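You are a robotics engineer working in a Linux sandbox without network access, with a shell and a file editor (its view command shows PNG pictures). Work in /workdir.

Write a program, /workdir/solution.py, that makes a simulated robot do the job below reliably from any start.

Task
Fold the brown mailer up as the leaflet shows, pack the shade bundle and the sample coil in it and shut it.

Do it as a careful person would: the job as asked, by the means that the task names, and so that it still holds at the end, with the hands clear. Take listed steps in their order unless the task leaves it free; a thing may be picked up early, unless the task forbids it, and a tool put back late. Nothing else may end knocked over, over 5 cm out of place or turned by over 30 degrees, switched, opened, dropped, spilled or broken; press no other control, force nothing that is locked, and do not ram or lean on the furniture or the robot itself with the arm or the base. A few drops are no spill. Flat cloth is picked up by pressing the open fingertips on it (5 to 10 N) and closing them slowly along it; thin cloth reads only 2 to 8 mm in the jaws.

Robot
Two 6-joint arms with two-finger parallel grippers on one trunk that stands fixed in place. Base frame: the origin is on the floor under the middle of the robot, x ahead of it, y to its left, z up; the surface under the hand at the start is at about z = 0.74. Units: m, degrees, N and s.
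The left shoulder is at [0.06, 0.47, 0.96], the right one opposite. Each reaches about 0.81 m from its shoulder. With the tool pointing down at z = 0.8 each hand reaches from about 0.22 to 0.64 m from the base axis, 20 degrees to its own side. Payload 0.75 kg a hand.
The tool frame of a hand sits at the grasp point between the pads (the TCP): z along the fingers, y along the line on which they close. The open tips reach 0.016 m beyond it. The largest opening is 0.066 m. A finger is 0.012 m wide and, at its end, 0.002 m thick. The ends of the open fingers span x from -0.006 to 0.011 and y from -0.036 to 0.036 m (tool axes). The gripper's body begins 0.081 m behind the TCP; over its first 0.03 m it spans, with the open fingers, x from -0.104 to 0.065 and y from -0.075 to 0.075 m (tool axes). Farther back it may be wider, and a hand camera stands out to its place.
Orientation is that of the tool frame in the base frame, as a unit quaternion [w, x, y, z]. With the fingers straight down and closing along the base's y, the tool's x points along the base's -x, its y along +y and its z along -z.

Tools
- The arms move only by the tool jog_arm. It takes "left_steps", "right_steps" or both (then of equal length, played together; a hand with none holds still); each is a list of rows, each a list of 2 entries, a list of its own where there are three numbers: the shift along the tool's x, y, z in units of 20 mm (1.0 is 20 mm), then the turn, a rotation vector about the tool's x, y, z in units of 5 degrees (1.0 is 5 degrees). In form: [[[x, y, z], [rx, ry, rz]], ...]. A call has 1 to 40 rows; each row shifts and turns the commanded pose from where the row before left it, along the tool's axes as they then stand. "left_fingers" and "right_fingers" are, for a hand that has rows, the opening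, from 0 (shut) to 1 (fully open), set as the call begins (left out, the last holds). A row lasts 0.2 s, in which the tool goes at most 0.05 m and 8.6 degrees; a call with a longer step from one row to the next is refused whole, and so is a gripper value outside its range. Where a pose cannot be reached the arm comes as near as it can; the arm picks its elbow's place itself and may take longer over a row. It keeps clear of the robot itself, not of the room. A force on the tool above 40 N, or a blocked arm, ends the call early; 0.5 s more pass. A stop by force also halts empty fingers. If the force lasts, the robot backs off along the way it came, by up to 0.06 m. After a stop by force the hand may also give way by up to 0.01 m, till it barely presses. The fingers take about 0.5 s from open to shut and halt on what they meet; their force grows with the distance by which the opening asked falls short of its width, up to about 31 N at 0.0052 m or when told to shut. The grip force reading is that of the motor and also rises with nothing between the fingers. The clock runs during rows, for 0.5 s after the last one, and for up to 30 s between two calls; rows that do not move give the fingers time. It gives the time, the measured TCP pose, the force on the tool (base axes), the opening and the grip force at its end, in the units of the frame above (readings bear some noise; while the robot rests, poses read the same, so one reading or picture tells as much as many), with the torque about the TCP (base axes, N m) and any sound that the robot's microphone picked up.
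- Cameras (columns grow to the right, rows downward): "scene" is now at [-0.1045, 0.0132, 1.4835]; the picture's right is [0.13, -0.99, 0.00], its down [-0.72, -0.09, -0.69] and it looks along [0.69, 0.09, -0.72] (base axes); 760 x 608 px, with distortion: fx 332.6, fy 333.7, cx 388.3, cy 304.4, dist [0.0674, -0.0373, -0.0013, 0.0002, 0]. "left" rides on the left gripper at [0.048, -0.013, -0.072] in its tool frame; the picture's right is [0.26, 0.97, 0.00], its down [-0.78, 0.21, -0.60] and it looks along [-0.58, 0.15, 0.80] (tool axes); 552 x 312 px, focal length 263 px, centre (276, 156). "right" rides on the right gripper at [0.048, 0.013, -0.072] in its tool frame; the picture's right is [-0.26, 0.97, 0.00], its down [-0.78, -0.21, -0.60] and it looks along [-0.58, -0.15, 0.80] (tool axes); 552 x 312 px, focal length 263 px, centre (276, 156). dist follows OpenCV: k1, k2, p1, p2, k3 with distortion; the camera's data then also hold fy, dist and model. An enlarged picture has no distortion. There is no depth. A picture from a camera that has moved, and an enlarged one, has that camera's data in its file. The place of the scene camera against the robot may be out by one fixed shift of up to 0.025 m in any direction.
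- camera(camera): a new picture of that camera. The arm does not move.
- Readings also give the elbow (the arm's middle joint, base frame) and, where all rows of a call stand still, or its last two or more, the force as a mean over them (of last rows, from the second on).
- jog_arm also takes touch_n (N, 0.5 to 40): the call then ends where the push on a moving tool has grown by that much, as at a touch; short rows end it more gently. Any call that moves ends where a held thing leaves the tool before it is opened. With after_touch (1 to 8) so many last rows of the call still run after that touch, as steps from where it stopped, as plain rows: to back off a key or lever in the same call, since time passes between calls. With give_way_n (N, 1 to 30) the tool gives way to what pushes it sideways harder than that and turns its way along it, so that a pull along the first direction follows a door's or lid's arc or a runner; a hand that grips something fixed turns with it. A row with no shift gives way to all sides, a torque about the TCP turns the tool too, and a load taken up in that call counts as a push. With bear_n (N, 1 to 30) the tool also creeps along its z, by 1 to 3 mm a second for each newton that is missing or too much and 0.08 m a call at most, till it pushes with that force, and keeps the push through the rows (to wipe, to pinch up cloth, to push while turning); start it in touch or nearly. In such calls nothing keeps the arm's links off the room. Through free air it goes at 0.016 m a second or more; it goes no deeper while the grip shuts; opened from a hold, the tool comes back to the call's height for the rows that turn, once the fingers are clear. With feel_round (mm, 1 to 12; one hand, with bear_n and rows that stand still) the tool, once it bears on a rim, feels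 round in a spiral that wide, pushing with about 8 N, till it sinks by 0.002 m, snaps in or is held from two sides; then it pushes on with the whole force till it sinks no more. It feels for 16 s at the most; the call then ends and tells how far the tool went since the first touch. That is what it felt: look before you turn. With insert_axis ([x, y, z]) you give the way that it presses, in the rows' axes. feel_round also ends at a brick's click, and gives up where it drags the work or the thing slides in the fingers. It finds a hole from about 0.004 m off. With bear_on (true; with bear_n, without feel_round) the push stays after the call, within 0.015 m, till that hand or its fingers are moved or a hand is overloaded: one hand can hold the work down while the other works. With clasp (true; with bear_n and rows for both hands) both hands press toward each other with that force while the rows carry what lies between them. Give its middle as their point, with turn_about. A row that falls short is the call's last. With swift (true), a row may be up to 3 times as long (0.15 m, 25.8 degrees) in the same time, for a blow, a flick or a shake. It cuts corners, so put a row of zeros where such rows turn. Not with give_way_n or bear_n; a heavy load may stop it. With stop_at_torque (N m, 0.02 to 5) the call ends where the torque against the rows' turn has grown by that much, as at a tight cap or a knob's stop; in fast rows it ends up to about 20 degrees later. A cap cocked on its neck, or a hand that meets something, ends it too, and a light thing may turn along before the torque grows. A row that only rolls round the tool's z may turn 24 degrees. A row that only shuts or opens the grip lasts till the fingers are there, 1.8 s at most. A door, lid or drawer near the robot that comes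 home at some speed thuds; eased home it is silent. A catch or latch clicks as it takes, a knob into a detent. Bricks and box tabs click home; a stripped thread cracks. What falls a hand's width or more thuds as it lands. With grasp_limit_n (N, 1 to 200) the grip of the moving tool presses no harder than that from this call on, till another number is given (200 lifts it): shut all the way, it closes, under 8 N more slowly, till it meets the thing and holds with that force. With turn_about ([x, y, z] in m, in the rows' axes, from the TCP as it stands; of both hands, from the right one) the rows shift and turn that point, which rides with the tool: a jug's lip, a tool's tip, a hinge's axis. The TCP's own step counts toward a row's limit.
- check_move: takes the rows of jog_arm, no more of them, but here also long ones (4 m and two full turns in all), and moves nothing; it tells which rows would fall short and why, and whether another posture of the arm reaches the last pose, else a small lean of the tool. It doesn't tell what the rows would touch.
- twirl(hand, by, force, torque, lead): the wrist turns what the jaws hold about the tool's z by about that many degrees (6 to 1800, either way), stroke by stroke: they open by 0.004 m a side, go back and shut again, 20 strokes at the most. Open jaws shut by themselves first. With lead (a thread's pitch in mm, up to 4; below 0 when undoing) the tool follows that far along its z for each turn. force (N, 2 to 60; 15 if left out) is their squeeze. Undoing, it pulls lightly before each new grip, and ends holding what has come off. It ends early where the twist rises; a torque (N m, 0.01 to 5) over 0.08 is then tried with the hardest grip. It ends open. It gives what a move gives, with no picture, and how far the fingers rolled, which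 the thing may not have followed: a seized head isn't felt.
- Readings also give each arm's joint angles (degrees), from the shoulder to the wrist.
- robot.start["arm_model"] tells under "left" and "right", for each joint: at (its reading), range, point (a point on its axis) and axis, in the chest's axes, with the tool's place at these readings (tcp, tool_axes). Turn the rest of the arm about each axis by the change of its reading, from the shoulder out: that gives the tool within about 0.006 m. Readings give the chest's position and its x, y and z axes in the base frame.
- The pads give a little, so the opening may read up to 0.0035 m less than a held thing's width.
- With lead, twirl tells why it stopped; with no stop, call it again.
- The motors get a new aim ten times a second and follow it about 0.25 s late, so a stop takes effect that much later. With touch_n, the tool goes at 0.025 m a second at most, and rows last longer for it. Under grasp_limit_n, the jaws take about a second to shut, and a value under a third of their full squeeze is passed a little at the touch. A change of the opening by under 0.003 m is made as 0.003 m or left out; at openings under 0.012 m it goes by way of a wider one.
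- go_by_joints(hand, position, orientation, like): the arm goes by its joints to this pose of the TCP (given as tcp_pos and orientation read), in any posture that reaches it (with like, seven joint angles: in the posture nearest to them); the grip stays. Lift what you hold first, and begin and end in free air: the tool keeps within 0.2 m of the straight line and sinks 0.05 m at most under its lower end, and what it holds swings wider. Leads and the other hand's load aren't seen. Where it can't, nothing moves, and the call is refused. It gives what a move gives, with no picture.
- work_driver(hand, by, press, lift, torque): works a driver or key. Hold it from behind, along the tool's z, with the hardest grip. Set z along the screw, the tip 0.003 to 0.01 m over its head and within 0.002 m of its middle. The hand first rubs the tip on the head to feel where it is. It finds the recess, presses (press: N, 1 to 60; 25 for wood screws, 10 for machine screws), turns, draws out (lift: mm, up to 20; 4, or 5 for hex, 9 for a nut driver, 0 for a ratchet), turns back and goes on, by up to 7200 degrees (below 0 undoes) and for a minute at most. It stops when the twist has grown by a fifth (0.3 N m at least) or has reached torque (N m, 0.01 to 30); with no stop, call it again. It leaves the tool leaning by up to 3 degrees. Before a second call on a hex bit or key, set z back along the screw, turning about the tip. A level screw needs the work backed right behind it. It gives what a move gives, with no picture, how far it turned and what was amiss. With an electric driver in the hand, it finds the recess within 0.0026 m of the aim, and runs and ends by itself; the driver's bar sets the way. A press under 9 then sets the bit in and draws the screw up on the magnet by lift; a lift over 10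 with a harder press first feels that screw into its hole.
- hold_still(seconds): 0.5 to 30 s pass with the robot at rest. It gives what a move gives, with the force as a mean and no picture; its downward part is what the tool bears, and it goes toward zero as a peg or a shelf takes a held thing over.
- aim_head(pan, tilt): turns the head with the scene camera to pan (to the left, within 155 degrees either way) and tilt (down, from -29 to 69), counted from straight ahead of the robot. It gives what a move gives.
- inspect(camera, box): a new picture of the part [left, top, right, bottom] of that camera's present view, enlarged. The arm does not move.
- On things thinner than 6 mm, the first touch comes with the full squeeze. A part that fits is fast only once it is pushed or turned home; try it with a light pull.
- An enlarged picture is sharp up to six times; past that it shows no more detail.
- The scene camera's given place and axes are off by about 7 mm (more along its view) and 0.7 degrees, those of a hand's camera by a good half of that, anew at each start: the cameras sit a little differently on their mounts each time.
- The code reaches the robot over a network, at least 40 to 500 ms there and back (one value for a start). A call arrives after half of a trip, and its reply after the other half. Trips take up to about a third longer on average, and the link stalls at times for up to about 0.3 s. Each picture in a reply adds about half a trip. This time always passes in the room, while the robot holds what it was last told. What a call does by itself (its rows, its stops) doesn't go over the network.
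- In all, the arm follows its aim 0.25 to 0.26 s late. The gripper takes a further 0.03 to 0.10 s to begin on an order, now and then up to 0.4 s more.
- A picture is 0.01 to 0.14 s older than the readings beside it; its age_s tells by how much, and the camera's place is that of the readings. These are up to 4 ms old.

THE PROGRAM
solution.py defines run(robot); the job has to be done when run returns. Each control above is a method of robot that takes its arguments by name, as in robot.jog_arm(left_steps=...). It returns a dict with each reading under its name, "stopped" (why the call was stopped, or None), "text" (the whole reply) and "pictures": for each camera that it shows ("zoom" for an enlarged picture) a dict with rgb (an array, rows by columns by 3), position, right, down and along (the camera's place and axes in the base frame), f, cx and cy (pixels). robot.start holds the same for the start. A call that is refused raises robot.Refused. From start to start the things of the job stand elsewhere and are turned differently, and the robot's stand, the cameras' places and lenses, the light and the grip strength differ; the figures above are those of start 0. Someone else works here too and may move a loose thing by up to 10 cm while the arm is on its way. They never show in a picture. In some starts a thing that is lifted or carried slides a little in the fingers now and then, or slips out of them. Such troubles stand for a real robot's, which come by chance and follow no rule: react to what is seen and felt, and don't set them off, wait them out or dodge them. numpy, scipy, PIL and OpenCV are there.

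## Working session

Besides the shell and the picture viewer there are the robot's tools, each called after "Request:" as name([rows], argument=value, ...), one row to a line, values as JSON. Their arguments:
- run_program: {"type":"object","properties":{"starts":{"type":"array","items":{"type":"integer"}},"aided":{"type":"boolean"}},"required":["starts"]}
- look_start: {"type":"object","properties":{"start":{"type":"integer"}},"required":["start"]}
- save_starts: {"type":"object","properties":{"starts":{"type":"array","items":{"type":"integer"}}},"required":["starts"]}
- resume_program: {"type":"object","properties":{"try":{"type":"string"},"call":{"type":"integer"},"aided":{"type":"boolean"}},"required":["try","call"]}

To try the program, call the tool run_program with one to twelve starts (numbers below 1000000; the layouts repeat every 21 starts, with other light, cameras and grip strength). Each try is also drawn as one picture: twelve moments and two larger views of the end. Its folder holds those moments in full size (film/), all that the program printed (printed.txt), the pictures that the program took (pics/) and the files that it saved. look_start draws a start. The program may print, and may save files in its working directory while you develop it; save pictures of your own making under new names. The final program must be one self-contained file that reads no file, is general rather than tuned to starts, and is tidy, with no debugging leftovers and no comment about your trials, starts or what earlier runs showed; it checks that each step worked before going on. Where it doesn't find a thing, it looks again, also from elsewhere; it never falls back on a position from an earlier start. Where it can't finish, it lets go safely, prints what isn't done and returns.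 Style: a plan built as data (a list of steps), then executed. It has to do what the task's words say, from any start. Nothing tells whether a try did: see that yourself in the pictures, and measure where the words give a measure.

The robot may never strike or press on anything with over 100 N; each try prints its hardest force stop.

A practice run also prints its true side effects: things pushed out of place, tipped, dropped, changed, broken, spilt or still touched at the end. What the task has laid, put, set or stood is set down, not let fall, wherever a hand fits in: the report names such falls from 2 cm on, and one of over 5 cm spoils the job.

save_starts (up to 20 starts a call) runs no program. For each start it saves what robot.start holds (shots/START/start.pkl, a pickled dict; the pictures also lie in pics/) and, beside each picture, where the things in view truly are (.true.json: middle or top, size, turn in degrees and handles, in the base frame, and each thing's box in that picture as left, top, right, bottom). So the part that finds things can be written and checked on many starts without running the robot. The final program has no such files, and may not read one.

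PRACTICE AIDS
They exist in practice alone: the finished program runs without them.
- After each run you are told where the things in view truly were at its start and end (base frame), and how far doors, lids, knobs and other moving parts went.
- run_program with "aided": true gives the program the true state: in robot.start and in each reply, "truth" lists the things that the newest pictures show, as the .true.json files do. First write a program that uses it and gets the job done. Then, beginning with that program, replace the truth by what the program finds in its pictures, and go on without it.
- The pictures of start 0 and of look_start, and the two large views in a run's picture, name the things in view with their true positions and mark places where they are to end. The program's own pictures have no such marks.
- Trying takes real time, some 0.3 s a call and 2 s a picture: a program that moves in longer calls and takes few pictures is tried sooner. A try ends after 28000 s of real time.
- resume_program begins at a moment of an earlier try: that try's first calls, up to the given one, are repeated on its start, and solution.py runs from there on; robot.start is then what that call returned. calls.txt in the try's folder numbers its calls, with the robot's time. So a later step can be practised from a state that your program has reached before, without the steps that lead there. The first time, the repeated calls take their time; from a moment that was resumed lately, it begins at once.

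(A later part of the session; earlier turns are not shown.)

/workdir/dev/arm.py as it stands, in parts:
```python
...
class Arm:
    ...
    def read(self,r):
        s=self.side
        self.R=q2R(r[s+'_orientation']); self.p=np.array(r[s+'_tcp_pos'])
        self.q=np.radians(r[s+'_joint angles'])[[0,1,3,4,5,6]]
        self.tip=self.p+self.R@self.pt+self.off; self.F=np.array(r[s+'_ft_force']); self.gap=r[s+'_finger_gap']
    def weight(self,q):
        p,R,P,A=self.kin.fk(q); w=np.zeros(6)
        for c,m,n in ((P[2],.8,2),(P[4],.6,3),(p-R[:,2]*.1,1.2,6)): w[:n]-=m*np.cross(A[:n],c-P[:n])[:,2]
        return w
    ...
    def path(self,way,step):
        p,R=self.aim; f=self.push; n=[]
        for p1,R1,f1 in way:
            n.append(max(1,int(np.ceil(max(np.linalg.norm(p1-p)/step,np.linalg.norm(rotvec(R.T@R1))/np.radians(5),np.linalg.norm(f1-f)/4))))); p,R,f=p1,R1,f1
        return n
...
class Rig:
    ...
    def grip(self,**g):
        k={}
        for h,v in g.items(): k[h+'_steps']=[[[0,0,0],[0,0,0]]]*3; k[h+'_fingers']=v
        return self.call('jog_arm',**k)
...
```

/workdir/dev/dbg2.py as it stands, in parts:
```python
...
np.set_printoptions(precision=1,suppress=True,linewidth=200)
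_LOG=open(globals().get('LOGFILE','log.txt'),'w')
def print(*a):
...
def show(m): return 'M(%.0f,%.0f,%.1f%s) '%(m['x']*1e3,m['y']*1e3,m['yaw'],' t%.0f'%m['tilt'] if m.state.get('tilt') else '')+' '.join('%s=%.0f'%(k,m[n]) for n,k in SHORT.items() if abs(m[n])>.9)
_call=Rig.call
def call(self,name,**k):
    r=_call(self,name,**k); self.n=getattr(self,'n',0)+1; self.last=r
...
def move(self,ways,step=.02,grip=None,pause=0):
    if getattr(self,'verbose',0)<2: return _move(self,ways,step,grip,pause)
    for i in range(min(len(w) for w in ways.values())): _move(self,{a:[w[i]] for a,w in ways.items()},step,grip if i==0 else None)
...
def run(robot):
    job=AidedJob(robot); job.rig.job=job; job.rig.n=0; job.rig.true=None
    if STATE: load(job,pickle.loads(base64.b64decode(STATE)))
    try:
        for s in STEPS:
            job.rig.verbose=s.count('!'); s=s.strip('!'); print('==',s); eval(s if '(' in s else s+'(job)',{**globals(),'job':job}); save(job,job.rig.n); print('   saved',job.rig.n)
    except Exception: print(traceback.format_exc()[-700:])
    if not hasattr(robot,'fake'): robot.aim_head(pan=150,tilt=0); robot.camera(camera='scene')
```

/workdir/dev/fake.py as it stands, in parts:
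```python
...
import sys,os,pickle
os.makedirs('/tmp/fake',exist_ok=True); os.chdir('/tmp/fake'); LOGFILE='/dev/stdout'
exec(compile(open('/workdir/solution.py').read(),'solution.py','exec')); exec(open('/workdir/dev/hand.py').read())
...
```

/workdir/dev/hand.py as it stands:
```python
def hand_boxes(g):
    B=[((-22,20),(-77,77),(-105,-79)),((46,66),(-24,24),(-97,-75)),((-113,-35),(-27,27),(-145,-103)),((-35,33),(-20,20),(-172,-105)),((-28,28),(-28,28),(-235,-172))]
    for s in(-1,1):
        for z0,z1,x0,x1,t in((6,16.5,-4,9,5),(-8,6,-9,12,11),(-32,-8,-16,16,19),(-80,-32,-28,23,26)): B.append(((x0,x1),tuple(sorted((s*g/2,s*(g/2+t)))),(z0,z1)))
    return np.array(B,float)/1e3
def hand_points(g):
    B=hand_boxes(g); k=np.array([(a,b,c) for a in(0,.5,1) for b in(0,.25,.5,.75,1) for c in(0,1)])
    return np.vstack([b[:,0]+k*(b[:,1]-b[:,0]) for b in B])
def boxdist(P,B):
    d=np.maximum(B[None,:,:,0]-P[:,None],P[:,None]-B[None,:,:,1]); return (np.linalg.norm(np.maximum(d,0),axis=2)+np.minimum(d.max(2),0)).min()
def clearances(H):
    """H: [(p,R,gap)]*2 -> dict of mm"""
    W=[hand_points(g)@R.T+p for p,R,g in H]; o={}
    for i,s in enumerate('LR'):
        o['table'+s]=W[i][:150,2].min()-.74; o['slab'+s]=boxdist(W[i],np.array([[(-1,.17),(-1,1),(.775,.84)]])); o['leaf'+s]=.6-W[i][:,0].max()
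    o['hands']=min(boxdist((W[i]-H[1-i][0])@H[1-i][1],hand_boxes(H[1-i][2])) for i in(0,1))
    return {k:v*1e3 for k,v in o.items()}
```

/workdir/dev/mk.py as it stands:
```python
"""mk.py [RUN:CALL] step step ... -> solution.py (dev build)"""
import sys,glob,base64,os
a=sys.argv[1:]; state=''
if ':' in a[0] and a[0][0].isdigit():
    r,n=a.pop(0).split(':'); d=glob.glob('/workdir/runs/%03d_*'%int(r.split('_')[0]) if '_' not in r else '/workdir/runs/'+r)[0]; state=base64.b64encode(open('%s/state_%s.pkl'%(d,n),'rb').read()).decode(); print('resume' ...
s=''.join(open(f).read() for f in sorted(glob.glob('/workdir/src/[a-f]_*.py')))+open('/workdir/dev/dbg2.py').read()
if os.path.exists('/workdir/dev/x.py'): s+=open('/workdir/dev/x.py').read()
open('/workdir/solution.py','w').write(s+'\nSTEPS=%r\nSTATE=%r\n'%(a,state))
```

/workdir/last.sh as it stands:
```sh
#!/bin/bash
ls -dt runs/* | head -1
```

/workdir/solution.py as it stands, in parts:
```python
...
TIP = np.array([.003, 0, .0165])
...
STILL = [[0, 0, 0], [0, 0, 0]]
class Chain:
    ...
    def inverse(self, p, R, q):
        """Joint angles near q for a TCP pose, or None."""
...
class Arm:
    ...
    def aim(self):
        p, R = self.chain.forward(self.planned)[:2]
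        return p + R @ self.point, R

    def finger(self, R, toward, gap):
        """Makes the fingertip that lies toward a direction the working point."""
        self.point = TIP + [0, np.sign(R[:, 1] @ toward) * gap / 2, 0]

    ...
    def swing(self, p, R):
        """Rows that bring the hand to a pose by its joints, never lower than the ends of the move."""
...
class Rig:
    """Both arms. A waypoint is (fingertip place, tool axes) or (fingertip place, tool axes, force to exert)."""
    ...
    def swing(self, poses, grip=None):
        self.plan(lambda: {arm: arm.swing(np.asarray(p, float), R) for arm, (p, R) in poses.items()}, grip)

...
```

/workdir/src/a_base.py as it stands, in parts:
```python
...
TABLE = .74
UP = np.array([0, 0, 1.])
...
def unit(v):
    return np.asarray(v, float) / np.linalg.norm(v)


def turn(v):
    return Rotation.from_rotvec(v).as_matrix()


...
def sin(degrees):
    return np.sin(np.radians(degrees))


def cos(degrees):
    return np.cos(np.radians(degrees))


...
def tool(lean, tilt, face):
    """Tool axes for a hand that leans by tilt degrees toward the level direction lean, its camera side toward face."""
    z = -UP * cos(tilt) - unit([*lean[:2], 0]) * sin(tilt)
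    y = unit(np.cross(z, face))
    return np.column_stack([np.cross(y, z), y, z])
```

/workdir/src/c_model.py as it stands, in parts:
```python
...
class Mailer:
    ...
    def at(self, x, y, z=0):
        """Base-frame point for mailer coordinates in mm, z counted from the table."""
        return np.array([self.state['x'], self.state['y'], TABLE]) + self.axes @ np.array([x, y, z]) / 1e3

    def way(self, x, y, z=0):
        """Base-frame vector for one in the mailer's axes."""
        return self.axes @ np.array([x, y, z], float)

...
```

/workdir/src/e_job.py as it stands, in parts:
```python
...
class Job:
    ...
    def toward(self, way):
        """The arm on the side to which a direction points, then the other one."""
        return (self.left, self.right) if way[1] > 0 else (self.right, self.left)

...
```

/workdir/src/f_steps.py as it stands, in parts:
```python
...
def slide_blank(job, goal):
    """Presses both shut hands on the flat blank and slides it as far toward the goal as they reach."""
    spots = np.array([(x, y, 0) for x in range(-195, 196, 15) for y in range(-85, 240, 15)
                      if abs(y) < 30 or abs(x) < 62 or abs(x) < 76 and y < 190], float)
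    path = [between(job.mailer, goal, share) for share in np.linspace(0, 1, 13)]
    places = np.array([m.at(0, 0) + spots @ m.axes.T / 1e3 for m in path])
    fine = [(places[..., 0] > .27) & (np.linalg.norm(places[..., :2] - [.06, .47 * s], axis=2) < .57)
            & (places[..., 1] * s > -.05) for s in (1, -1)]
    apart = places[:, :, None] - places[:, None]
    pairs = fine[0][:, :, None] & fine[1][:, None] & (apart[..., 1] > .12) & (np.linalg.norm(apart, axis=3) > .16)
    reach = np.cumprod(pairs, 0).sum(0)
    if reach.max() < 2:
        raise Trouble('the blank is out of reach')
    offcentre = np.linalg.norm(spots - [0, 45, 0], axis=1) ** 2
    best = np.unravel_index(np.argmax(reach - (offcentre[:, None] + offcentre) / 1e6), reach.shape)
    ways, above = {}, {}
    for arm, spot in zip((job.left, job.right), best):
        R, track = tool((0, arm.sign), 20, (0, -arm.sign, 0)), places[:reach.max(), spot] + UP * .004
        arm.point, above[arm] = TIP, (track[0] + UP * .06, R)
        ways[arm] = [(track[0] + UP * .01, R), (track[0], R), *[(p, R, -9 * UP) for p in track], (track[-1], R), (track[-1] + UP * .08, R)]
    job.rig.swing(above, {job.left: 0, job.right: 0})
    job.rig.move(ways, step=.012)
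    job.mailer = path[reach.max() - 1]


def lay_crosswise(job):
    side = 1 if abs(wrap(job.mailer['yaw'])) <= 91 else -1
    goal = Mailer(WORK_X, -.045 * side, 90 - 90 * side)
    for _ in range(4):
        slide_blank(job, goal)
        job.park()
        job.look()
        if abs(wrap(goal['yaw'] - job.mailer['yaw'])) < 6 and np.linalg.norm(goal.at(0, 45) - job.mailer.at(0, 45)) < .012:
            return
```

```bash
cd /workdir; sed -i "s#_LOG=open(globals().get('LOGFILE','log.txt'),'w')#_LOG=globals().get('LOGFILE') or open('log.txt','w')#" dev/dbg2.py; sed -i "s#LOGFILE='/dev/stdout'#LOGFILE=sys.stdout#" dev/fake.py
cat >> src/f_steps.py <<'E'
def press(job, arm, spot, R, force):
    """Sets shut fingertips on a spot of the mailer and leaves them pressing there."""
    arm.point = TIP
    job.rig.swing({arm: (spot + UP * .1, R)}, {arm: 0})
    job.rig.move({arm: [(spot + UP * .01, R), (spot, R), (spot, R, force)]}, step=.015)


def withdraw(job, *arms):
    """Takes the force off and draws the hands back along their fingers, then upward."""
    ways = {}
    for arm in arms:
        p, R = arm.aim
        ways[arm] = [(p, R), (p - R[:, 2] * .03, R), (p - R[:, 2] * .05 + UP * max(.02, TABLE + .09 - p[2]), R)]
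    job.rig.move(ways)


E
cat > dev/x.py <<'E'
def hold_front(job):
    m=job.mailer; holder,worker=job.toward(m.way(0,1))
    press(job,holder,m.at(-25*holder.sign,-10,3),tool(m.way(0,1),42,m.way(0,-1)),m.way(0,-4,-22))
def trial(job,kind,tilt,pre,top=35,x=-25):
    m=job.mailer=job.rig.true or job.mailer; holder,arm=job.toward(m.way(0,1)); x*=holder.sign; out=m.way(0,-1); r=.0572; hinge=m.at(x,-51.5,0)
    R=tool(out,tilt,m.way(-holder.sign,0))
    if kind=='pad': arm.finger(R,out,.066); g=1
    else: arm.finger(R,-out,.004); g=0
    e=hinge+out*r
    job.rig.swing({arm:(e+out*.012+UP*.06,R)},{arm:g})
    job.rig.move({arm:[(e+out*.01+UP*.01,R),(e+out*.008,R),(e+out*.008,R,-UP*4)]},step=.015)
    job.rig.move({arm:[(e+out*.003,R,-UP*4-out*2),(e,R,-UP*4-out*3),(e,R,-UP*2-out*pre)]},step=.004)
    for t in range(5,top+1,10):
        u=out*cos(t)+UP*sin(t); n=-out*sin(t)+UP*cos(t)
        job.rig.move({arm:[(hinge+u*r,R,-u*pre+n*3)]},step=.004)
    job.rig.move({arm:[(arm.aim[0]+out*.015,R)]})
    withdraw(job,arm)
E
python3 dev/mk.py begin calibrate lay_crosswise hold_front 'trial(job,"back",0,8)!'; for s in 2 3 ; do python3 dev/fake.py $s; done
```

```text
== begin
    
   saved 2
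== calibrate
cal 1 [0. 0.] [array([0., 0., 0., 0., 0., 0.]), array([0., 0., 0., 0., 0., 0.])]
    
   saved 28
== lay_crosswise
    J5r=25@30 lim2l=23@30
   saved 31
== hold_front
    J5l=24@33 lim2l=23@33 tableL=14@33
   saved 33
== trial(job,"back",0,8)
    J5l=24@34 hands=32@40 lim2l=23@34 tableL=14@34
   saved 42
== begin
    
   saved 2
== calibrate
cal 1 [0. 0.] [array([0., 0., 0., 0., 0., 0.]), array([0., 0., 0., 0., 0., 0.])]
    
   saved 28
== lay_crosswise
    J5l=25@30 lim2l=21@30
   saved 31
== hold_front
    J5r=21@33 lim2r=23@33 tableR=14@33
   saved 33
== trial(job,"back",0,8)
    J5r=21@34 hands=32@40 lim2r=23@34 tableR=14@34
   saved 42
```

Request:
run_program(starts=[2], aided=true)

```text
start 2: the program ran to its end; ended at 190 s after 68 calls; force stops 0; side effects: mailer is still touched; picture: runs/031_start2/film.png
truly, at the start (base frame, m): brown mailer middle [0.341, -0.035, 0.741], turned -90.0 degrees; shade bundle middle [0.622, -0.321, 0.748], turned -50.0 degrees; brown mailer inside top [0.345, -0.035, 0.743], turned -90.0 degrees; sample coil middle [0.448, 0.323, 0.749], turned 30.0 degrees; brown mailer right inner wall middle [0.342, -0.223, 0.741], turned to -0.0 degrees (shut 90.0, open 0.0); brown mailer right wall top middle [0.342, -0.191, 0.741], turned to -0.0 degrees (shut 90.0, open 0.0); brown mailer right outer wall middle [0.342, -0.158, 0.741], turned to -0.0 degrees (shut 90.0, open 0.0); brown mailer right back ear middle [0.421, -0.147, 0.741], turned to 0.0 degrees (shut 90.0, open 0.0); brown mailer left wall top middle [0.341, 0.121, 0.741], turned to -0.0 degrees (shut 90.0, open 0.0); brown mailer right front ear middle [0.262, -0.147, 0.741], turned to -0.0 degrees (shut 90.0,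 open 0.0); brown mailer left inner wall middle [0.341, 0.153, 0.741], turned to -0.0 degrees (shut 90.0, open 0.0); brown mailer left outer wall middle [0.341, 0.088, 0.741], turned to -0.0 degrees (shut 90.0, open 0.0); brown mailer left front ear middle [0.262, 0.077, 0.741], turned to -0.0 degrees (shut 90.0, open 0.0); brown mailer left back ear middle [0.421, 0.078, 0.741], turned to 0.0 degrees (shut 90.0, open 0.0); brown mailer right lid wing middle [0.502, -0.138, 0.741], turned to 0.0 degrees (shut 90.0, open 0.0); brown mailer back wall middle [0.423, -0.035, 0.741], turned to -0.0 degrees (shut 90.0, open 0.0)
truly, at the end (base frame, m): brown mailer middle [0.363, -0.041, 0.741], turned -14.0 degrees; shade bundle middle [0.622, -0.321, 0.748], turned -50.0 degrees; brown mailer inside top [0.364, -0.037, 0.743], turned -14.0 degrees; sample coil middle [0.448, 0.323, 0.749], turned 30.0 degrees; brown mailer back wall middle [0.383, 0.038, 0.741], turned to 0.0 degrees (shut 90.0, open 0.0); brown mailer front wall middle [0.344, -0.12, 0.742], turned to 0.5 degrees (shut 90.0, open 0.0); brown mailer left outer wall middle [0.244, -0.012, 0.742], turned to 0.0 degrees (shut 90.0, open 0.0); brown mailer left back ear middle [0.273, 0.063, 0.742], turned to 0.3 degrees (shut 90.0, open 0.0); brown mailer left front ear middle [0.235, -0.092, 0.742], turned to 0.1 degrees (shut 90.0, open 0.0); brown mailer left wall top middle [0.212, -0.004, 0.742], turned to -0.0 degrees (shut 90.0, open 0.0); brown mailer right outer wall middle [0.483, -0.071, 0.742], turned to 0.0 degrees (shut 90.0, open 0.0); brown mailer lid middle [0.402, 0.115, 0.742], turned to -0.0 degrees (shut 90.0, open 0.0); brown mailer right back ear middle [0.491, 0.009, 0.742], turned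 to 0.4 degrees (shut 90.0, open 0.0); brown mailer left inner wall middle [0.181, 0.004, 0.742], turned to -0.0 degrees (shut 90.0, open 0.0); brown mailer right front ear middle [0.453, -0.145, 0.742], turned to 0.1 degrees (shut 90.0, open 0.0); brown mailer left lid wing middle [0.301, 0.139, 0.742], turned to 0.3 degrees (shut 90.0, open 0.0)
truly, parts that move: brown mailer right inner wall turns from 90 (shut) to 0 (open) degrees: -0 at the start, -0 to -0 on the way, 0 at the end; brown mailer right wall top turns from 90 (shut) to 0 (open) degrees: -0 at the start, -0 to -0 on the way, -0 at the end; brown mailer right outer wall turns from 90 (shut) to 0 (open) degrees: -0 at the start, -0 to 0.1 on the way, 0 at the end; brown mailer right back ear turns from 90 (shut) to 0 (open) degrees: 0 at the start, 0 to 0.4 on the way, 0.4 at the end; brown mailer left wall top turns from 90 (shut) to 0 (open) degrees: -0 at the start, -0 to -0 on the way, -0 at the end; brown mailer right front ear turns from 90 (shut) to 0 (open) degrees: -0 at the start, -0 to 0.1 on the way, 0.1 at the end; brown mailer left inner wall turns from 90 (shut) to 0 (open) degrees: -0 at the start, -0 to -0 on the way, -0 at the end; brown mailer left outer wall turns from 90 (shut) to 0 (open) degrees: -0 at the start, -0 to -0 on the way, 0 at the end
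```

```bash
cd /workdir; cat $(./last.sh)/log.txt
```

```text
== begin
[3] look M(341,-35,-89.7) 
   saved 3
== calibrate
cal 863 [0.5 1.5] [array([ 0.8, -0. ,  0.1, -1.2, -0.6,  5.5]), array([ 0.4,  0.3, -0.5, -1.5,  0.9, -0.8])]
   saved 41
== lay_crosswise
[45] look M(362,-35,-38.5) 
[49] look M(364,-35,-24.0) 
[53] look M(363,-37,-18.0) 
[57] look M(362,-39,-14.0) 
   saved 57
== hold_front
   saved 59
== trial(job,"back",0,8)
[60] r [ -26 -122 58] e[-1 -1 -2] F[-2 -4 2] M(363,-41,-13.7) 
[61] r [ -26 -120 -2] e[-1 -3 -2] F[-3 -4 11] M(363,-41,-13.7) 
[62] r [ -25 -109 0] e[0 0 0] F[ -2 -13 1] M(363,-41,-13.7) 
[63] r [ -25 -109 1] e[ 0 0 -4] F[ 0 -8 -5] M(363,-41,-13.7) F=1
[64] r [-30 -94 17] e[-5 13 2] F[ 0 -1 -2] M(363,-41,-13.7) 
[65] r [-30 -92 25] e[-5 12 1] F[ 0 -2 -4] M(363,-41,-13.7) 
[66] r [-30 -87 32] e[-5 11 -1] F[ 0 0 -3] M(363,-41,-13.7) 
[67] r [ -24 -113 30] e[ 1 0 -3] F[ 2 5 -3] M(363,-41,-14.0) 
[68] r [ -24 -114 136] e[ 0 -1 -4] F[-1 0 -3] M(363,-41,-14.0) 
   saved 68
```

```bash
cd /workdir; cat >> dev/x.py <<'E'
def turn_test(job,f=9,tilt=20,face='in',r=85,ang=30,g=0):
    m=job.rig.true; ways={}; above={}; c=m.at(0,45,3)
    for arm in (job.left,job.right):
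        R=tool((0,arm.sign),tilt,(0,-arm.sign,0) if face=='in' else (-1,0,0))
        arm.point=TIP
        if g: arm.finger(R,np.array([0,arm.sign,0]),.066*g)
        track=[c+turn(UP*np.radians(a))@[0,arm.sign*r/1e3,0] for a in (-ang/2,0,ang/2)]
        above[arm]=(track[0]+UP*.05,R); ways[arm]=[(track[0],R),*[(p,R,-f*UP) for p in track],(track[-1]+UP*.05,R)]
    job.rig.verbose=0; job.rig.swing(above,{job.left:g,job.right:g}); job.rig.verbose=2
    job.rig.move(ways,step=.012)
E
python3 dev/mk.py 31:41 'turn_test(job)' 'turn_test(job,tilt=10,face="x")'  'turn_test(job,f=4,tilt=10,face="x",r=120,ang=20)' 'turn_test(job,f=15,tilt=10,face="x",r=85,ang=20)'
```

```text
resume runs/031_start2 41
```

Request:
resume_program(try="runs/031_start2", call=41, aided=true)

```text
start 2: the program ran to its end; ended at 145 s after 24 calls; force stops 0; side effects: none; picture: runs/032_start2/film.png
truly, at the start (base frame, m): brown mailer middle [0.341, -0.035, 0.741], turned -90.0 degrees; shade bundle middle [0.622, -0.321, 0.748], turned -50.0 degrees; brown mailer inside top [0.345, -0.035, 0.743], turned -90.0 degrees; sample coil middle [0.448, 0.323, 0.749], turned 30.0 degrees; brown mailer right inner wall middle [0.342, -0.223, 0.741], turned to -0.0 degrees (shut 90.0, open 0.0); brown mailer right wall top middle [0.342, -0.191, 0.741], turned to -0.0 degrees (shut 90.0, open 0.0); brown mailer right outer wall middle [0.342, -0.158, 0.741], turned to -0.0 degrees (shut 90.0, open 0.0); brown mailer right back ear middle [0.421, -0.147, 0.741], turned to 0.0 degrees (shut 90.0, open 0.0); brown mailer left wall top middle [0.341, 0.121, 0.741], turned to -0.0 degrees (shut 90.0, open 0.0); brown mailer right front ear middle [0.262, -0.147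, 0.741], turned to -0.0 degrees (shut 90.0, open 0.0); brown mailer left inner wall middle [0.341, 0.153, 0.741], turned to -0.0 degrees (shut 90.0, open 0.0); brown mailer left outer wall middle [0.341, 0.088, 0.741], turned to -0.0 degrees (shut 90.0, open 0.0); brown mailer left front ear middle [0.262, 0.077, 0.741], turned to -0.0 degrees (shut 90.0, open 0.0); brown mailer left back ear middle [0.421, 0.078, 0.741], turned to 0.0 degrees (shut 90.0, open 0.0); brown mailer right lid wing middle [0.502, -0.138, 0.741], turned to 0.0 degrees (shut 90.0, open 0.0); brown mailer back wall middle [0.423, -0.035, 0.741], turned to -0.0 degrees (shut 90.0, open 0.0)
truly, at the end (base frame, m): brown mailer middle [0.366, -0.061, 0.742], turned -29.0 degrees; shade bundle middle [0.622, -0.321, 0.748], turned -50.0 degrees; brown mailer inside top [0.368, -0.057, 0.743], turned -29.0 degrees; sample coil middle [0.448, 0.323, 0.749], turned 30.0 degrees; brown mailer back wall middle [0.405, 0.011, 0.742], turned to -0.0 degrees (shut 90.0, open 0.0); brown mailer right outer wall middle [0.474, -0.12, 0.742], turned to 0.0 degrees (shut 90.0, open 0.0); brown mailer lid middle [0.443, 0.08, 0.742], turned to 0.0 degrees (shut 90.0, open 0.0); brown mailer left back ear middle [0.305, 0.063, 0.742], turned to 0.5 degrees (shut 90.0, open 0.0); brown mailer left lid wing middle [0.352, 0.13, 0.742], turned to 0.3 degrees (shut 90.0, open 0.0); brown mailer right front ear middle [0.426, -0.184, 0.742], turned to 0.1 degrees (shut 90.0, open 0.0); brown mailer front wall middle [0.327, -0.131, 0.742], turned to 0.3 degrees (shut 90.0, open 0.0); brown mailer right back ear middle [0.503, -0.045, 0.742], turned to 0.4 degrees (shut 90.0, open 0.0); brown mailer right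 inner wall middle [0.53, -0.151, 0.742], turned to -0.0 degrees (shut 90.0, open 0.0); brown mailer tuck flap middle [0.479, 0.147, 0.742], turned to 0.0 degrees (shut 90.0, open 0.0); brown mailer left outer wall middle [0.258, -0.001, 0.742], turned to 0.0 degrees (shut 90.0, open 0.0); brown mailer left wall top middle [0.229, 0.014, 0.742], turned to -0.0 degrees (shut 90.0, open 0.0)
truly, parts that move: brown mailer right inner wall turns from 90 (shut) to 0 (open) degrees: -0 at the start, -0 to -0 on the way, -0 at the end; brown mailer right wall top turns from 90 (shut) to 0 (open) degrees: -0 at the start, -0 to -0 on the way, -0 at the end; brown mailer right outer wall turns from 90 (shut) to 0 (open) degrees: -0 at the start, -0 to 0.2 on the way, 0 at the end; brown mailer right back ear turns from 90 (shut) to 0 (open) degrees: 0 at the start, 0 to 0.4 on the way, 0.4 at the end; brown mailer left wall top turns from 90 (shut) to 0 (open) degrees: -0 at the start, -0 to -0 on the way, -0 at the end; brown mailer right front ear turns from 90 (shut) to 0 (open) degrees: -0 at the start, -0 to 0.1 on the way, 0.1 at the end; brown mailer left inner wall turns from 90 (shut) to 0 (open) degrees: -0 at the start, -0 to -0 on the way, -0 at the end; brown mailer left outer wall turns from 90 (shut) to 0 (open) degrees: -0 at the start, -0 to 0.3 on the way, 0 at the end
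```

```bash
cd /workdir; cat $(./last.sh)/log.txt
```

```text
== turn_test(job)
[43] l [-83 65 4] e[-1 -3 1] F[-5 -4 8] r [83 20 4] e[ 1 -3 1] F[ 5 -4 9] M(341,-35,-89.7) 
[44] l [-83 64 4] e[ 0 -2 1] F[-2 0 15] r [82 20 4] e[ 0 -2 1] F[ 0 -1 15] M(342,-35,-90.0) 
[45] l [-85 61 4] e[-4 11 1] F[4 6 5] r [83 22 4] e[ -6 -10 1] F[ 3 -9 14] M(344,-35,-83.8) 
[46] l [-84 54 4] e[-4 14 1] F[3 7 5] r [83 34 4] e[-6 -4 1] F[-1 -4 9] M(347,-41,-74.2) 
[47] l [-83 46 49] e[-2 -2 -4] F[-1 0 -4] r [89 38 51] e[ 1 -2 -2] F[ 1 -1 -4] M(343,-45,-72.2) 
   saved 47
== turn_test(job,tilt=10,face="x")
[49] l [-73 91 3] e[-1 0 0] F[0 1 4] r [71 -3 3] e[-1 -2 0] F[0 0 4] M(343,-45,-72.2) 
[50] l [-73 91 3] e[-1 1 0] F[2 1 9] r [71 -3 2] e[-1 -2 -1] F[ 0 2 11] M(343,-45,-72.2) 
[51] l [-76 86 3] e[-2 10 0] F[7 6 4] r [72 -2 2] e[-9 -9 -1] F[ 0 -8 9] M(346,-45,-66.0) 
[52] l [-79 80 3] e[-1 14 0] F[6 4 6] r [73 3 2] e[-9 -7 -1] F[ -1 -10 12] M(353,-51,-55.9) 
[53] l [-80 67 49] e[-2 -2 -4] F[ 0 0 -4] r [82 7 49] e[ 1 -2 -4] F[ 1 0 -3] M(353,-53,-54.4) 
   saved 53
== turn_test(job,f=4,tilt=10,face="x",r=120,ang=20)
[55] l [-86 132 3] e[-2 1 0] F[0 1 5] r [ 83 -42 3] e[-1 -1 0] F[1 0 3] M(353,-53,-54.4) 
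[56] l [-86 132 2] e[-2 1 -1] F[0 1 8] r [ 83 -42 2] e[-1 -1 -1] F[ 0 -1 9] M(353,-53,-54.4) 
[57] l [-86 131 3] e[1 5 0] F[6 3 2] r [ 86 -39 3] e[-4 -4 0] F[-2 -7 7] M(355,-56,-47.8) 
[58] l [-88 129 3] e[2 7 0] F[6 1 2] r [ 87 -37 3] e[-5 -2 0] F[-3 -7 8] M(361,-60,-39.1) 
[59] l [-90 123 50] e[-1 0 -3] F[ 3 -1 -2] r [ 92 -38 50] e[-1 -3 -3] F[ 0 0 -3] M(360,-60,-38.9) 
   saved 59
== turn_test(job,f=15,tilt=10,face="x",r=85,ang=20)
[61] l [-44 121 3] e[-2 1 0] F[-1 0 4] r [ 38 -31 2] e[-3 -2 -1] F[ 1 -2 5] M(360,-61,-38.9) 
[62] l [-44 121 2] e[-2 1 -1] F[ 6 -1 14] r [ 38 -31 2] e[-3 -2 -1] F[ 0 3 11] M(360,-61,-38.9) 
[63] l [-45 121 3] e[ 4 10 0] F[11 1 8] r [ 39 -31 2] e[-14 -6 -1] F[-6 -9 16] M(361,-58,-36.9) 
[64] l [-46 120 3] e[ 8 19 0] F[9 3 8] r [ 41 -30 2] e[-20 -5 -1] F[ -8 -10 17] M(365,-55,-32.5) 
[65] l [-53 108 50] e[-3 -1 -3] F[ 2 -1 -3] r [ 55 -27 49] e[ 0 -3 -4] F[ 1 0 -3] M(366,-61,-28.5) 
   saved 65
```

```bash
cd /workdir; python3 - <<'E'
s=open('src/f_steps.py').read()
a=s.index('    offcentre = '); b=s.index('def lay_crosswise')
s=s[:a]+'''    offcentre = np.linalg.norm(spots - [0, 45, 0], axis=1) ** 2
    stance = np.minimum(np.linalg.norm(apart[0], axis=2), .24) - (offcentre[:, None] + offcentre) / 1e6
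    best = np.unravel_index(np.argmax(reach + 20 * stance * (reach > 1)), reach.shape)
    ways, above = {}, {}
    for arm, spot in zip((job.left, job.right), best):
        R, track = tool((0, arm.sign), 15, (0, -arm.sign, 0)), places[:reach[best], spot] + UP * .004
        drag = [(p, R, 2.5 * unit(p - before + 1e-6) - 5 * UP) for before, p in zip(track, track[1:])]
        arm.point, above[arm] = TIP, (track[0] + UP * .06, R)
        ways[arm] = [(track[0] + UP * .01, R), (track[0], R, -5 * UP), *drag, (track[-1] + UP * .005, R), (track[-1] + UP * .08, R)]
    job.rig.swing(above, {job.left: 0, job.right: 0})
    job.rig.move(ways, step=.012)
    job.mailer = path[reach[best] - 1]


'''+s[b:]
open('src/f_steps.py','w').write(s)
s=open('dev/x.py').read()
s=s.replace('def trial(job,kind,tilt,pre,top=35,x=-25):','def trial(job,kind,tilt,pre,top=35,x=-25,follow=1,tan=2):').replace('''    for t in range(5,top+1,10):
''','''    for t in range(5,top+1,5):
        R=tool(out,tilt-t*follow,m.way(-holder.sign,0))
''').replace('n*3','n*tan').replace('-25*holder.sign,-10,3','-25*holder.sign,20,3')
open('dev/x.py','w').write(s)
E
python3 dev/mk.py begin calibrate lay_crosswise hold_front 'trial(job,"back",20,10,top=30)!'; python3 dev/fake.py 2 | tail -7;  python3 dev/mk.py 31:41 lay_crosswise hold_front 'trial(job,"back",20,10,top=30)!'
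```

```text
   saved 31
== hold_front
    J5l=25@33 tableL=14@33
   saved 33
== trial(job,"back",20,10,top=30)
    J5l=25@34 tableL=14@34
   saved 44
resume runs/031_start2 41
```

Request:
resume_program(try="runs/031_start2", call=41, aided=true)

```text
start 2: the program ran to its end; ended at 161 s after 21 calls; force stops 0; side effects: mailer is still touched; picture: runs/033_start2/film.png
truly, at the start (base frame, m): brown mailer middle [0.341, -0.035, 0.741], turned -90.0 degrees; shade bundle middle [0.622, -0.321, 0.748], turned -50.0 degrees; brown mailer inside top [0.345, -0.035, 0.743], turned -90.0 degrees; sample coil middle [0.448, 0.323, 0.749], turned 30.0 degrees; brown mailer right inner wall middle [0.342, -0.223, 0.741], turned to -0.0 degrees (shut 90.0, open 0.0); brown mailer right wall top middle [0.342, -0.191, 0.741], turned to -0.0 degrees (shut 90.0, open 0.0); brown mailer right outer wall middle [0.342, -0.158, 0.741], turned to -0.0 degrees (shut 90.0, open 0.0); brown mailer right back ear middle [0.421, -0.147, 0.741], turned to 0.0 degrees (shut 90.0, open 0.0); brown mailer left wall top middle [0.341, 0.121, 0.741], turned to -0.0 degrees (shut 90.0, open 0.0); brown mailer right front ear middle [0.262, -0.147, 0.741], turned to -0.0 degrees (shut 90.0, open 0.0); brown mailer left inner wall middle [0.341, 0.153, 0.741], turned to -0.0 degrees (shut 90.0, open 0.0); brown mailer left outer wall middle [0.341, 0.088, 0.741], turned to -0.0 degrees (shut 90.0, open 0.0); brown mailer left front ear middle [0.262, 0.077, 0.741], turned to -0.0 degrees (shut 90.0, open 0.0); brown mailer left back ear middle [0.421, 0.078, 0.741], turned to 0.0 degrees (shut 90.0, open 0.0); brown mailer right lid wing middle [0.502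, -0.138, 0.741], turned to 0.0 degrees (shut 90.0, open 0.0); brown mailer back wall middle [0.423, -0.035, 0.741], turned to -0.0 degrees (shut 90.0, open 0.0)
truly, at the end (base frame, m): brown mailer middle [0.361, -0.047, 0.741], turned -6.0 degrees; shade bundle middle [0.622, -0.321, 0.748], turned -50.0 degrees; brown mailer inside top [0.362, -0.043, 0.743], turned -6.0 degrees; sample coil middle [0.448, 0.323, 0.749], turned 30.0 degrees; brown mailer back wall middle [0.369, 0.034, 0.741], turned to 0.0 degrees (shut 90.0, open 0.0); brown mailer left back ear middle [0.257, 0.043, 0.742], turned to 0.1 degrees (shut 90.0, open 0.0); brown mailer left outer wall middle [0.239, -0.035, 0.742], turned to 0.0 degrees (shut 90.0, open 0.0); brown mailer front wall middle [0.353, -0.127, 0.742], turned to 0.0 degrees (shut 90.0, open 0.0); brown mailer lid middle [0.377, 0.113, 0.742], turned to -0.0 degrees (shut 90.0, open 0.0); brown mailer left front ear middle [0.242, -0.115, 0.742], turned to 0.1 degrees (shut 90.0, open 0.0); brown mailer right back ear middle [0.481, 0.021, 0.742], turned to 0.1 degrees (shut 90.0, open 0.0); brown mailer left lid wing middle [0.274, 0.123, 0.742], turned to 0.1 degrees (shut 90.0, open 0.0); brown mailer right outer wall middle [0.484, -0.059, 0.741], turned to 0.0 degrees (shut 90.0, open 0.0); brown mailer right lid wing middle [0.48, 0.103, 0.742], turned to 0.1 degrees (shut 90.0, open 0.0); brown mailer right front ear middle [0.465, -0.137, 0.742], turned to 0.1 degrees (shut 90.0, open 0.0); brown mailer right wall top middle [0.516, -0.062, 0.742], turned to -0.0 degrees (shut 90.0, open 0.0)
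truly, parts that move: brown mailer right inner wall turns from 90 (shut) to 0 (open) degrees: -0 at the start, -0 to -0 on the way, -0 at the end; brown mailer right wall top turns from 90 (shut) to 0 (open) degrees: -0 at the start, -0 to -0 on the way, -0 at the end; brown mailer right outer wall turns from 90 (shut) to 0 (open) degrees: -0 at the start, -0 to -0 on the way, 0 at the end; brown mailer right back ear turns from 90 (shut) to 0 (open) degrees: 0 at the start, 0 to 0.1 on the way, 0.1 at the end; brown mailer left wall top turns from 90 (shut) to 0 (open) degrees: -0 at the start, -0 to -0 on the way, -0 at the end; brown mailer right front ear turns from 90 (shut) to 0 (open) degrees: -0 at the start, -0 to 0.1 on the way, 0.1 at the end; brown mailer left inner wall turns from 90 (shut) to 0 (open) degrees: -0 at the start, -0 to -0 on the way, -0 at the end; brown mailer left outer wall turns from 90 (shut) to 0 (open) degrees: -0 at the start, -0 to -0 on the way, 0 at the end
```

```bash
cd /workdir; cat $(./last.sh)/log.txt
```

```text
== lay_crosswise
[45] look M(354,-43,-16.0) 
[49] look M(360,-44,-5.5) 
   saved 49
== hold_front
   saved 51
== trial(job,"back",20,10,top=30)
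[52] r [ -27 -121 58] e[-1 0 -2] F[1 0 2] M(361,-47,-5.5) 
[53] r [ -27 -120 0] e[-2 -4 0] F[-3 -6 16] M(361,-47,-5.5) 
[54] r [-30 -97 6] e[-5 12 6] F[-2 -1 0] M(361,-47,-5.5) 
[55] r [-29 -94 10] e[-4 14 5] F[-1 -1 -3] M(361,-47,-5.5) 
[56] r [-31 -94 13] e[-6 14 3] F[-2 -4 2] M(361,-47,-5.5) 
[57] r [-32 -91 17] e[-7 15 2] F[-1 -4 1] M(361,-47,-5.5) 
[58] r [-33 -91 20] e[-7 14 0] F[-2 -4 1] M(361,-47,-5.5) 
[59] r [-33 -89 24] e[-8 14 0] F[-2 -4 0] M(361,-47,-5.5) 
[60] r [-34 -87 28] e[-9 14 -1] F[-2 -5 1] M(361,-47,-5.5) 
[61] r [ -26 -117 25] e[ 0 -1 -3] F[ 3 5 -3] M(361,-47,-5.5) 
[62] r [ -26 -108 135] e[ 0 -1 -4] F[ 0 0 -3] M(361,-47,-5.5) 
   saved 62
```

```bash
cd /workdir; python3 - <<'E'
s=open('dev/dbg2.py').read()
s=s.replace("    snd=[","""    if name=='jog_arm':
        for a in self.arms.values():
            rr=k.get(a.side+'_steps')
            if rr: REC.append((self.n,a.side,a.planned-a.bias,a.q,a.drift,a.chain.weight(a.planned),a.push,sum(x==STILL for x in rr),len(rr),a.force,a.chain.inverse(*a.command,a.q)))
    snd=[""").replace("_call=Rig.call","REC=[]\n_call=Rig.call").replace("    if not hasattr(robot,'fake'):","    pickle.dump(REC,open('rec.pkl','wb'))\n    if not hasattr(robot,'fake'):")
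open('dev/dbg2.py','w').write(s)
E
cat >> dev/x.py <<'E'
def wiggle(job):
    rng=np.random.default_rng(1)
    for tilt,face in ((10,(1,0,0)),(42,(0,-1,0))):
        P={a:(np.array([.36,.15*a.sign,.80]),tool((0,a.sign),tilt,np.array(face)*[1,a.sign,1])) for a in (job.left,job.right)}
        job.rig.swing(P)
        for i in range(8):
            d=rng.uniform(-.015,.015,3)
            job.rig.move({a:[(p+d,R)] for a,(p,R) in P.items()},step=.01)
            if i%4==3: job.rig.grip({a:1 for a in P})
E
python3 dev/mk.py begin calibrate wiggle
```

```text
(no output)
```

Request:
run_program(starts=[2,5,12], aided=true)

```text
start 2: the program ran to its end; ended at 152 s after 63 calls; force stops 0; side effects: none; picture: runs/034_start2/film.png
truly, at the start (base frame, m): brown mailer middle [0.341, -0.035, 0.741], turned -90.0 degrees; shade bundle middle [0.622, -0.321, 0.748], turned -50.0 degrees; brown mailer inside top [0.345, -0.035, 0.743], turned -90.0 degrees; sample coil middle [0.448, 0.323, 0.749], turned 30.0 degrees; brown mailer right inner wall middle [0.342, -0.223, 0.741], turned to -0.0 degrees (shut 90.0, open 0.0); brown mailer right wall top middle [0.342, -0.191, 0.741], turned to -0.0 degrees (shut 90.0, open 0.0); brown mailer right outer wall middle [0.342, -0.158, 0.741], turned to -0.0 degrees (shut 90.0, open 0.0); brown mailer right back ear middle [0.421, -0.147, 0.741], turned to 0.0 degrees (shut 90.0, open 0.0); brown mailer left wall top middle [0.341, 0.121, 0.741], turned to -0.0 degrees (shut 90.0, open 0.0); brown mailer right front ear middle [0.262, -0.147, 0.741], turned to -0.0 degrees (shut 90.0, open 0.0); brown mailer left inner wall middle [0.341, 0.153, 0.741], turned to -0.0 degrees (shut 90.0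, open 0.0); brown mailer left outer wall middle [0.341, 0.088, 0.741], turned to -0.0 degrees (shut 90.0, open 0.0); brown mailer left front ear middle [0.262, 0.077, 0.741], turned to -0.0 degrees (shut 90.0, open 0.0); brown mailer left back ear middle [0.421, 0.078, 0.741], turned to 0.0 degrees (shut 90.0, open 0.0); brown mailer right lid wing middle [0.502, -0.138, 0.741], turned to 0.0 degrees (shut 90.0, open 0.0); brown mailer back wall middle [0.423, -0.035, 0.741], turned to -0.0 degrees (shut 90.0, open 0.0)
truly, at the end (base frame, m): brown mailer middle [0.341, -0.035, 0.741], turned -90.0 degrees; shade bundle middle [0.622, -0.321, 0.748], turned -50.0 degrees; brown mailer inside top [0.345, -0.035, 0.743], turned -90.0 degrees; sample coil middle [0.448, 0.323, 0.749], turned 30.0 degrees; brown mailer right outer wall middle [0.342, -0.158, 0.741], turned to -0.0 degrees (shut 90.0, open 0.0); brown mailer left inner wall middle [0.341, 0.153, 0.741], turned to -0.0 degrees (shut 90.0, open 0.0); brown mailer right wall top middle [0.342, -0.191, 0.741], turned to -0.0 degrees (shut 90.0, open 0.0); brown mailer left wall top middle [0.341, 0.121, 0.741], turned to -0.0 degrees (shut 90.0, open 0.0); brown mailer right inner wall middle [0.342, -0.223, 0.741], turned to -0.0 degrees (shut 90.0, open 0.0); brown mailer right back ear middle [0.421, -0.147, 0.741], turned to 0.0 degrees (shut 90.0, open 0.0); brown mailer left outer wall middle [0.341, 0.088, 0.741], turned to -0.0 degrees (shut 90.0, open 0.0); brown mailer right front ear middle [0.262, -0.147, 0.741], turned to -0.0 degrees (shut 90.0, open 0.0); brown mailer left back ear middle [0.421, 0.078, 0.741], turned to 0.0 degrees (shut 90.0, open 0.0); brown mailer left front ear middle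 [0.262, 0.077, 0.741], turned to -0.0 degrees (shut 90.0, open 0.0); brown mailer back wall middle [0.423, -0.035, 0.741], turned to -0.0 degrees (shut 90.0, open 0.0); brown mailer right lid wing middle [0.502, -0.138, 0.741], turned to 0.0 degrees (shut 90.0, open 0.0)
truly, parts that move: brown mailer right inner wall turns from 90 (shut) to 0 (open) degrees: -0 at the start, -0 to -0 on the way, -0 at the end; brown mailer right wall top turns from 90 (shut) to 0 (open) degrees: -0 at the start, -0 to -0 on the way, -0 at the end; brown mailer right outer wall turns from 90 (shut) to 0 (open) degrees: -0 at the start, -0 to -0 on the way, -0 at the end; brown mailer right back ear turns from 90 (shut) to 0 (open) degrees: 0 at the start, 0 to 0 on the way, 0 at the end; brown mailer left wall top turns from 90 (shut) to 0 (open) degrees: -0 at the start, -0 to -0 on the way, -0 at the end; brown mailer right front ear turns from 90 (shut) to 0 (open) degrees: -0 at the start, -0 to -0 on the way, -0 at the end; brown mailer left inner wall turns from 90 (shut) to 0 (open) degrees: -0 at the start, -0 to -0 on the way, -0 at the end; brown mailer left outer wall turns from 90 (shut) to 0 (open) degrees: -0 at the start, -0 to -0 on the way, -0 at the end

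start 5: the program ran to its end; ended at 127 s after 63 calls; force stops 0; side effects: none; picture: runs/034_start5/film.png
truly, at the start (base frame, m): brown mailer middle [0.462, 0.013, 0.741], turned 83.0 degrees; shade bundle middle [0.423, -0.354, 0.748], turned -77.0 degrees; brown mailer inside top [0.458, 0.014, 0.743], turned 83.0 degrees; sample coil middle [0.374, 0.308, 0.749], turned -168.0 degrees; brown mailer left back ear middle [0.371, -0.089, 0.741], turned to 0.0 degrees (shut 90.0, open 0.0); brown mailer left lid wing middle [0.291, -0.071, 0.741], turned to 0.0 degrees (shut 90.0, open 0.0); brown mailer left outer wall middle [0.448, -0.109, 0.741], turned to -0.0 degrees (shut 90.0, open 0.0); brown mailer left wall top middle [0.445, -0.141, 0.741], turned to -0.0 degrees (shut 90.0, open 0.0); brown mailer left inner wall middle [0.441, -0.173, 0.741], turned to -0.0 degrees (shut 90.0, open 0.0); brown mailer right lid wing middle [0.315, 0.135, 0.741], turned to 0.0 degrees (shut 90.0, open 0.0); brown mailer back wall middle [0.382, 0.023, 0.741], turned to -0.0 degrees (shut 90.0, open 0.0); brown mailer lid middle [0.303, 0.032, 0.741], turned to -0.0 degrees (shut 90.0, open 0.0); brown mailer right back ear middle [0.396, 0.134, 0.741], turned to 0.0 degrees (shut 90.0, open 0.0); brown mailer tuck flap middle [0.228, 0.04, 0.741], turned to -0.0 degrees (shut 90.0, open 0.0); brown mailer left front ear middle [0.529, -0.107, 0.741], turned to -0.0 degrees (shut 90.0, open 0.0); brown mailer right outer wall middle [0.476, 0.136, 0.741], turned to -0.0 degrees (shut 90.0, open 0.0)
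truly, at the end (base frame, m): brown mailer middle [0.462, 0.013, 0.741], turned 83.0 degrees; shade bundle middle [0.423, -0.354, 0.748], turned -77.0 degrees; brown mailer inside top [0.458, 0.014, 0.743], turned 83.0 degrees; sample coil middle [0.374, 0.308, 0.749], turned -168.0 degrees; brown mailer right back ear middle [0.396, 0.134, 0.741], turned to 0.0 degrees (shut 90.0, open 0.0); brown mailer right lid wing middle [0.315, 0.135, 0.741], turned to 0.0 degrees (shut 90.0, open 0.0); brown mailer left back ear middle [0.371, -0.089, 0.741], turned to 0.0 degrees (shut 90.0, open 0.0); brown mailer left inner wall middle [0.441, -0.173, 0.741], turned to -0.0 degrees (shut 90.0, open 0.0); brown mailer left wall top middle [0.445, -0.141, 0.741], turned to -0.0 degrees (shut 90.0, open 0.0); brown mailer left outer wall middle [0.448, -0.109, 0.741], turned to -0.0 degrees (shut 90.0, open 0.0); brown mailer left lid wing middle [0.291, -0.071, 0.741], turned to 0.0 degrees (shut 90.0, open 0.0); brown mailer right outer wall middle [0.476, 0.136, 0.741], turned to -0.0 degrees (shut 90.0, open 0.0); brown mailer right wall top middle [0.48, 0.168, 0.741], turned to -0.0 degrees (shut 90.0, open 0.0); brown mailer right inner wall middle [0.484, 0.2, 0.741], turned to -0.0 degrees (shut 90.0, open 0.0); brown mailer back wall middle [0.382, 0.023, 0.741], turned to -0.0 degrees (shut 90.0, open 0.0); brown mailer lid middle [0.303, 0.032, 0.741], turned to -0.0 degrees (shut 90.0, open 0.0)
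truly, parts that move: brown mailer left back ear turns from 90 (shut) to 0 (open) degrees: 0 at the start, 0 to 0 on the way, 0 at the end; brown mailer left lid wing turns from 90 (shut) to 0 (open) degrees: 0 at the start, 0 to 0 on the way, 0 at the end; brown mailer left outer wall turns from 90 (shut) to 0 (open) degrees: -0 at the start, -0 to -0 on the way, -0 at the end; brown mailer left wall top turns from 90 (shut) to 0 (open) degrees: -0 at the start, -0 to -0 on the way, -0 at the end; brown mailer left inner wall turns from 90 (shut) to 0 (open) degrees: -0 at the start, -0 to -0 on the way, -0 at the end; brown mailer right lid wing turns from 90 (shut) to 0 (open) degrees: 0 at the start, 0 to 0 on the way, 0 at the end; brown mailer back wall turns from 90 (shut) to 0 (open) degrees: -0 at the start, -0 to -0 on the way, -0 at the end; brown mailer lid turns from 90 (shut) to 0 (open) degrees: -0 at the start, -0 to -0 on the way, -0 at the end

start 12: the program ran to its end; ended at 127 s after 63 calls; force stops 0; side effects: none; picture: runs/034_start12/film.png
truly, at the start (base frame, m): brown mailer middle [0.401, 0.007, 0.741], turned -43.0 degrees; shade bundle middle [0.534, -0.311, 0.748], turned -62.0 degrees; brown mailer inside top [0.404, 0.01, 0.743], turned -43.0 degrees; sample coil middle [0.325, 0.315, 0.749], turned 19.0 degrees; brown mailer front wall middle [0.347, -0.052, 0.741], turned to 0.0 degrees (shut 90.0, open 0.0); brown mailer right front ear middle [0.43, -0.127, 0.741], turned to -0.0 degrees (shut 90.0, open 0.0); brown mailer left wall top middle [0.286, 0.113, 0.741], turned to -0.0 degrees (shut 90.0, open 0.0); brown mailer left inner wall middle [0.263, 0.134, 0.741], turned to -0.0 degrees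 (shut 90.0, open 0.0); brown mailer left outer wall middle [0.311, 0.091, 0.741], turned to -0.0 degrees (shut 90.0, open 0.0); brown mailer left front ear middle [0.265, 0.025, 0.741], turned to -0.0 degrees (shut 90.0, open 0.0); brown mailer right outer wall middle [0.492, -0.076, 0.741], turned to -0.0 degrees (shut 90.0, open 0.0); brown mailer left back ear middle [0.372, 0.142, 0.741], turned to 0.0 degrees (shut 90.0, open 0.0); brown mailer right wall top middle [0.516, -0.098, 0.741], turned to -0.0 degrees (shut 90.0, open 0.0); brown mailer right inner wall middle [0.539, -0.12, 0.741], turned to -0.0 degrees (shut 90.0, open 0.0); brown mailer back wall middle [0.456, 0.067, 0.741], turned to -0.0 degrees (shut 90.0, open 0.0); brown mailer left lid wing middle [0.434, 0.196, 0.741], turned to 0.0 degrees (shut 90.0, open 0.0)
truly, at the end (base frame, m): brown mailer middle [0.401, 0.007, 0.741], turned -43.0 degrees; shade bundle middle [0.534, -0.311, 0.748], turned -62.0 degrees; brown mailer inside top [0.404, 0.01, 0.743], turned -43.0 degrees; sample coil middle [0.325, 0.315, 0.749], turned 19.0 degrees; brown mailer left back ear middle [0.372, 0.142, 0.741], turned to 0.0 degrees (shut 90.0, open 0.0); brown mailer left lid wing middle [0.434, 0.196, 0.741], turned to 0.0 degrees (shut 90.0, open 0.0); brown mailer right front ear middle [0.43, -0.127, 0.741], turned to -0.0 degrees (shut 90.0, open 0.0); brown mailer left outer wall middle [0.311, 0.091, 0.741], turned to -0.0 degrees (shut 90.0, open 0.0); brown mailer left wall top middle [0.286, 0.113, 0.741], turned to -0.0 degrees (shut 90.0, open 0.0); brown mailer left inner wall middle [0.263, 0.134, 0.741], turned to -0.0 degrees (shut 90.0, open 0.0); brown mailer front wall middle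 [0.347, -0.052, 0.741], turned to 0.0 degrees (shut 90.0, open 0.0); brown mailer back wall middle [0.456, 0.067, 0.741], turned to -0.0 degrees (shut 90.0, open 0.0); brown mailer lid middle [0.51, 0.125, 0.741], turned to -0.0 degrees (shut 90.0, open 0.0); brown mailer right outer wall middle [0.492, -0.076, 0.741], turned to -0.0 degrees (shut 90.0, open 0.0); brown mailer left front ear middle [0.265, 0.025, 0.741], turned to -0.0 degrees (shut 90.0, open 0.0); brown mailer right wall top middle [0.516, -0.098, 0.741], turned to -0.0 degrees (shut 90.0, open 0.0)
truly, parts that move: brown mailer front wall turns from 90 (shut) to 0 (open) degrees: 0 at the start, 0 to 0 on the way, 0 at the end; brown mailer right front ear turns from 90 (shut) to 0 (open) degrees: -0 at the start, -0 to -0 on the way, -0 at the end; brown mailer left wall top turns from 90 (shut) to 0 (open) degrees: -0 at the start, -0 to -0 on the way, -0 at the end; brown mailer left inner wall turns from 90 (shut) to 0 (open) degrees: -0 at the start, -0 to -0 on the way, -0 at the end; brown mailer left outer wall turns from 90 (shut) to 0 (open) degrees: -0 at the start, -0 to -0 on the way, -0 at the end; brown mailer left front ear turns from 90 (shut) to 0 (open) degrees: -0 at the start, -0 to -0 on the way, -0 at the end; brown mailer right outer wall turns from 90 (shut) to 0 (open) degrees: -0 at the start, -0 to -0 on the way, -0 at the end; brown mailer left back ear turns from 90 (shut) to 0 (open) degrees: 0 at the start, 0 to 0 on the way, 0 at the end
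```

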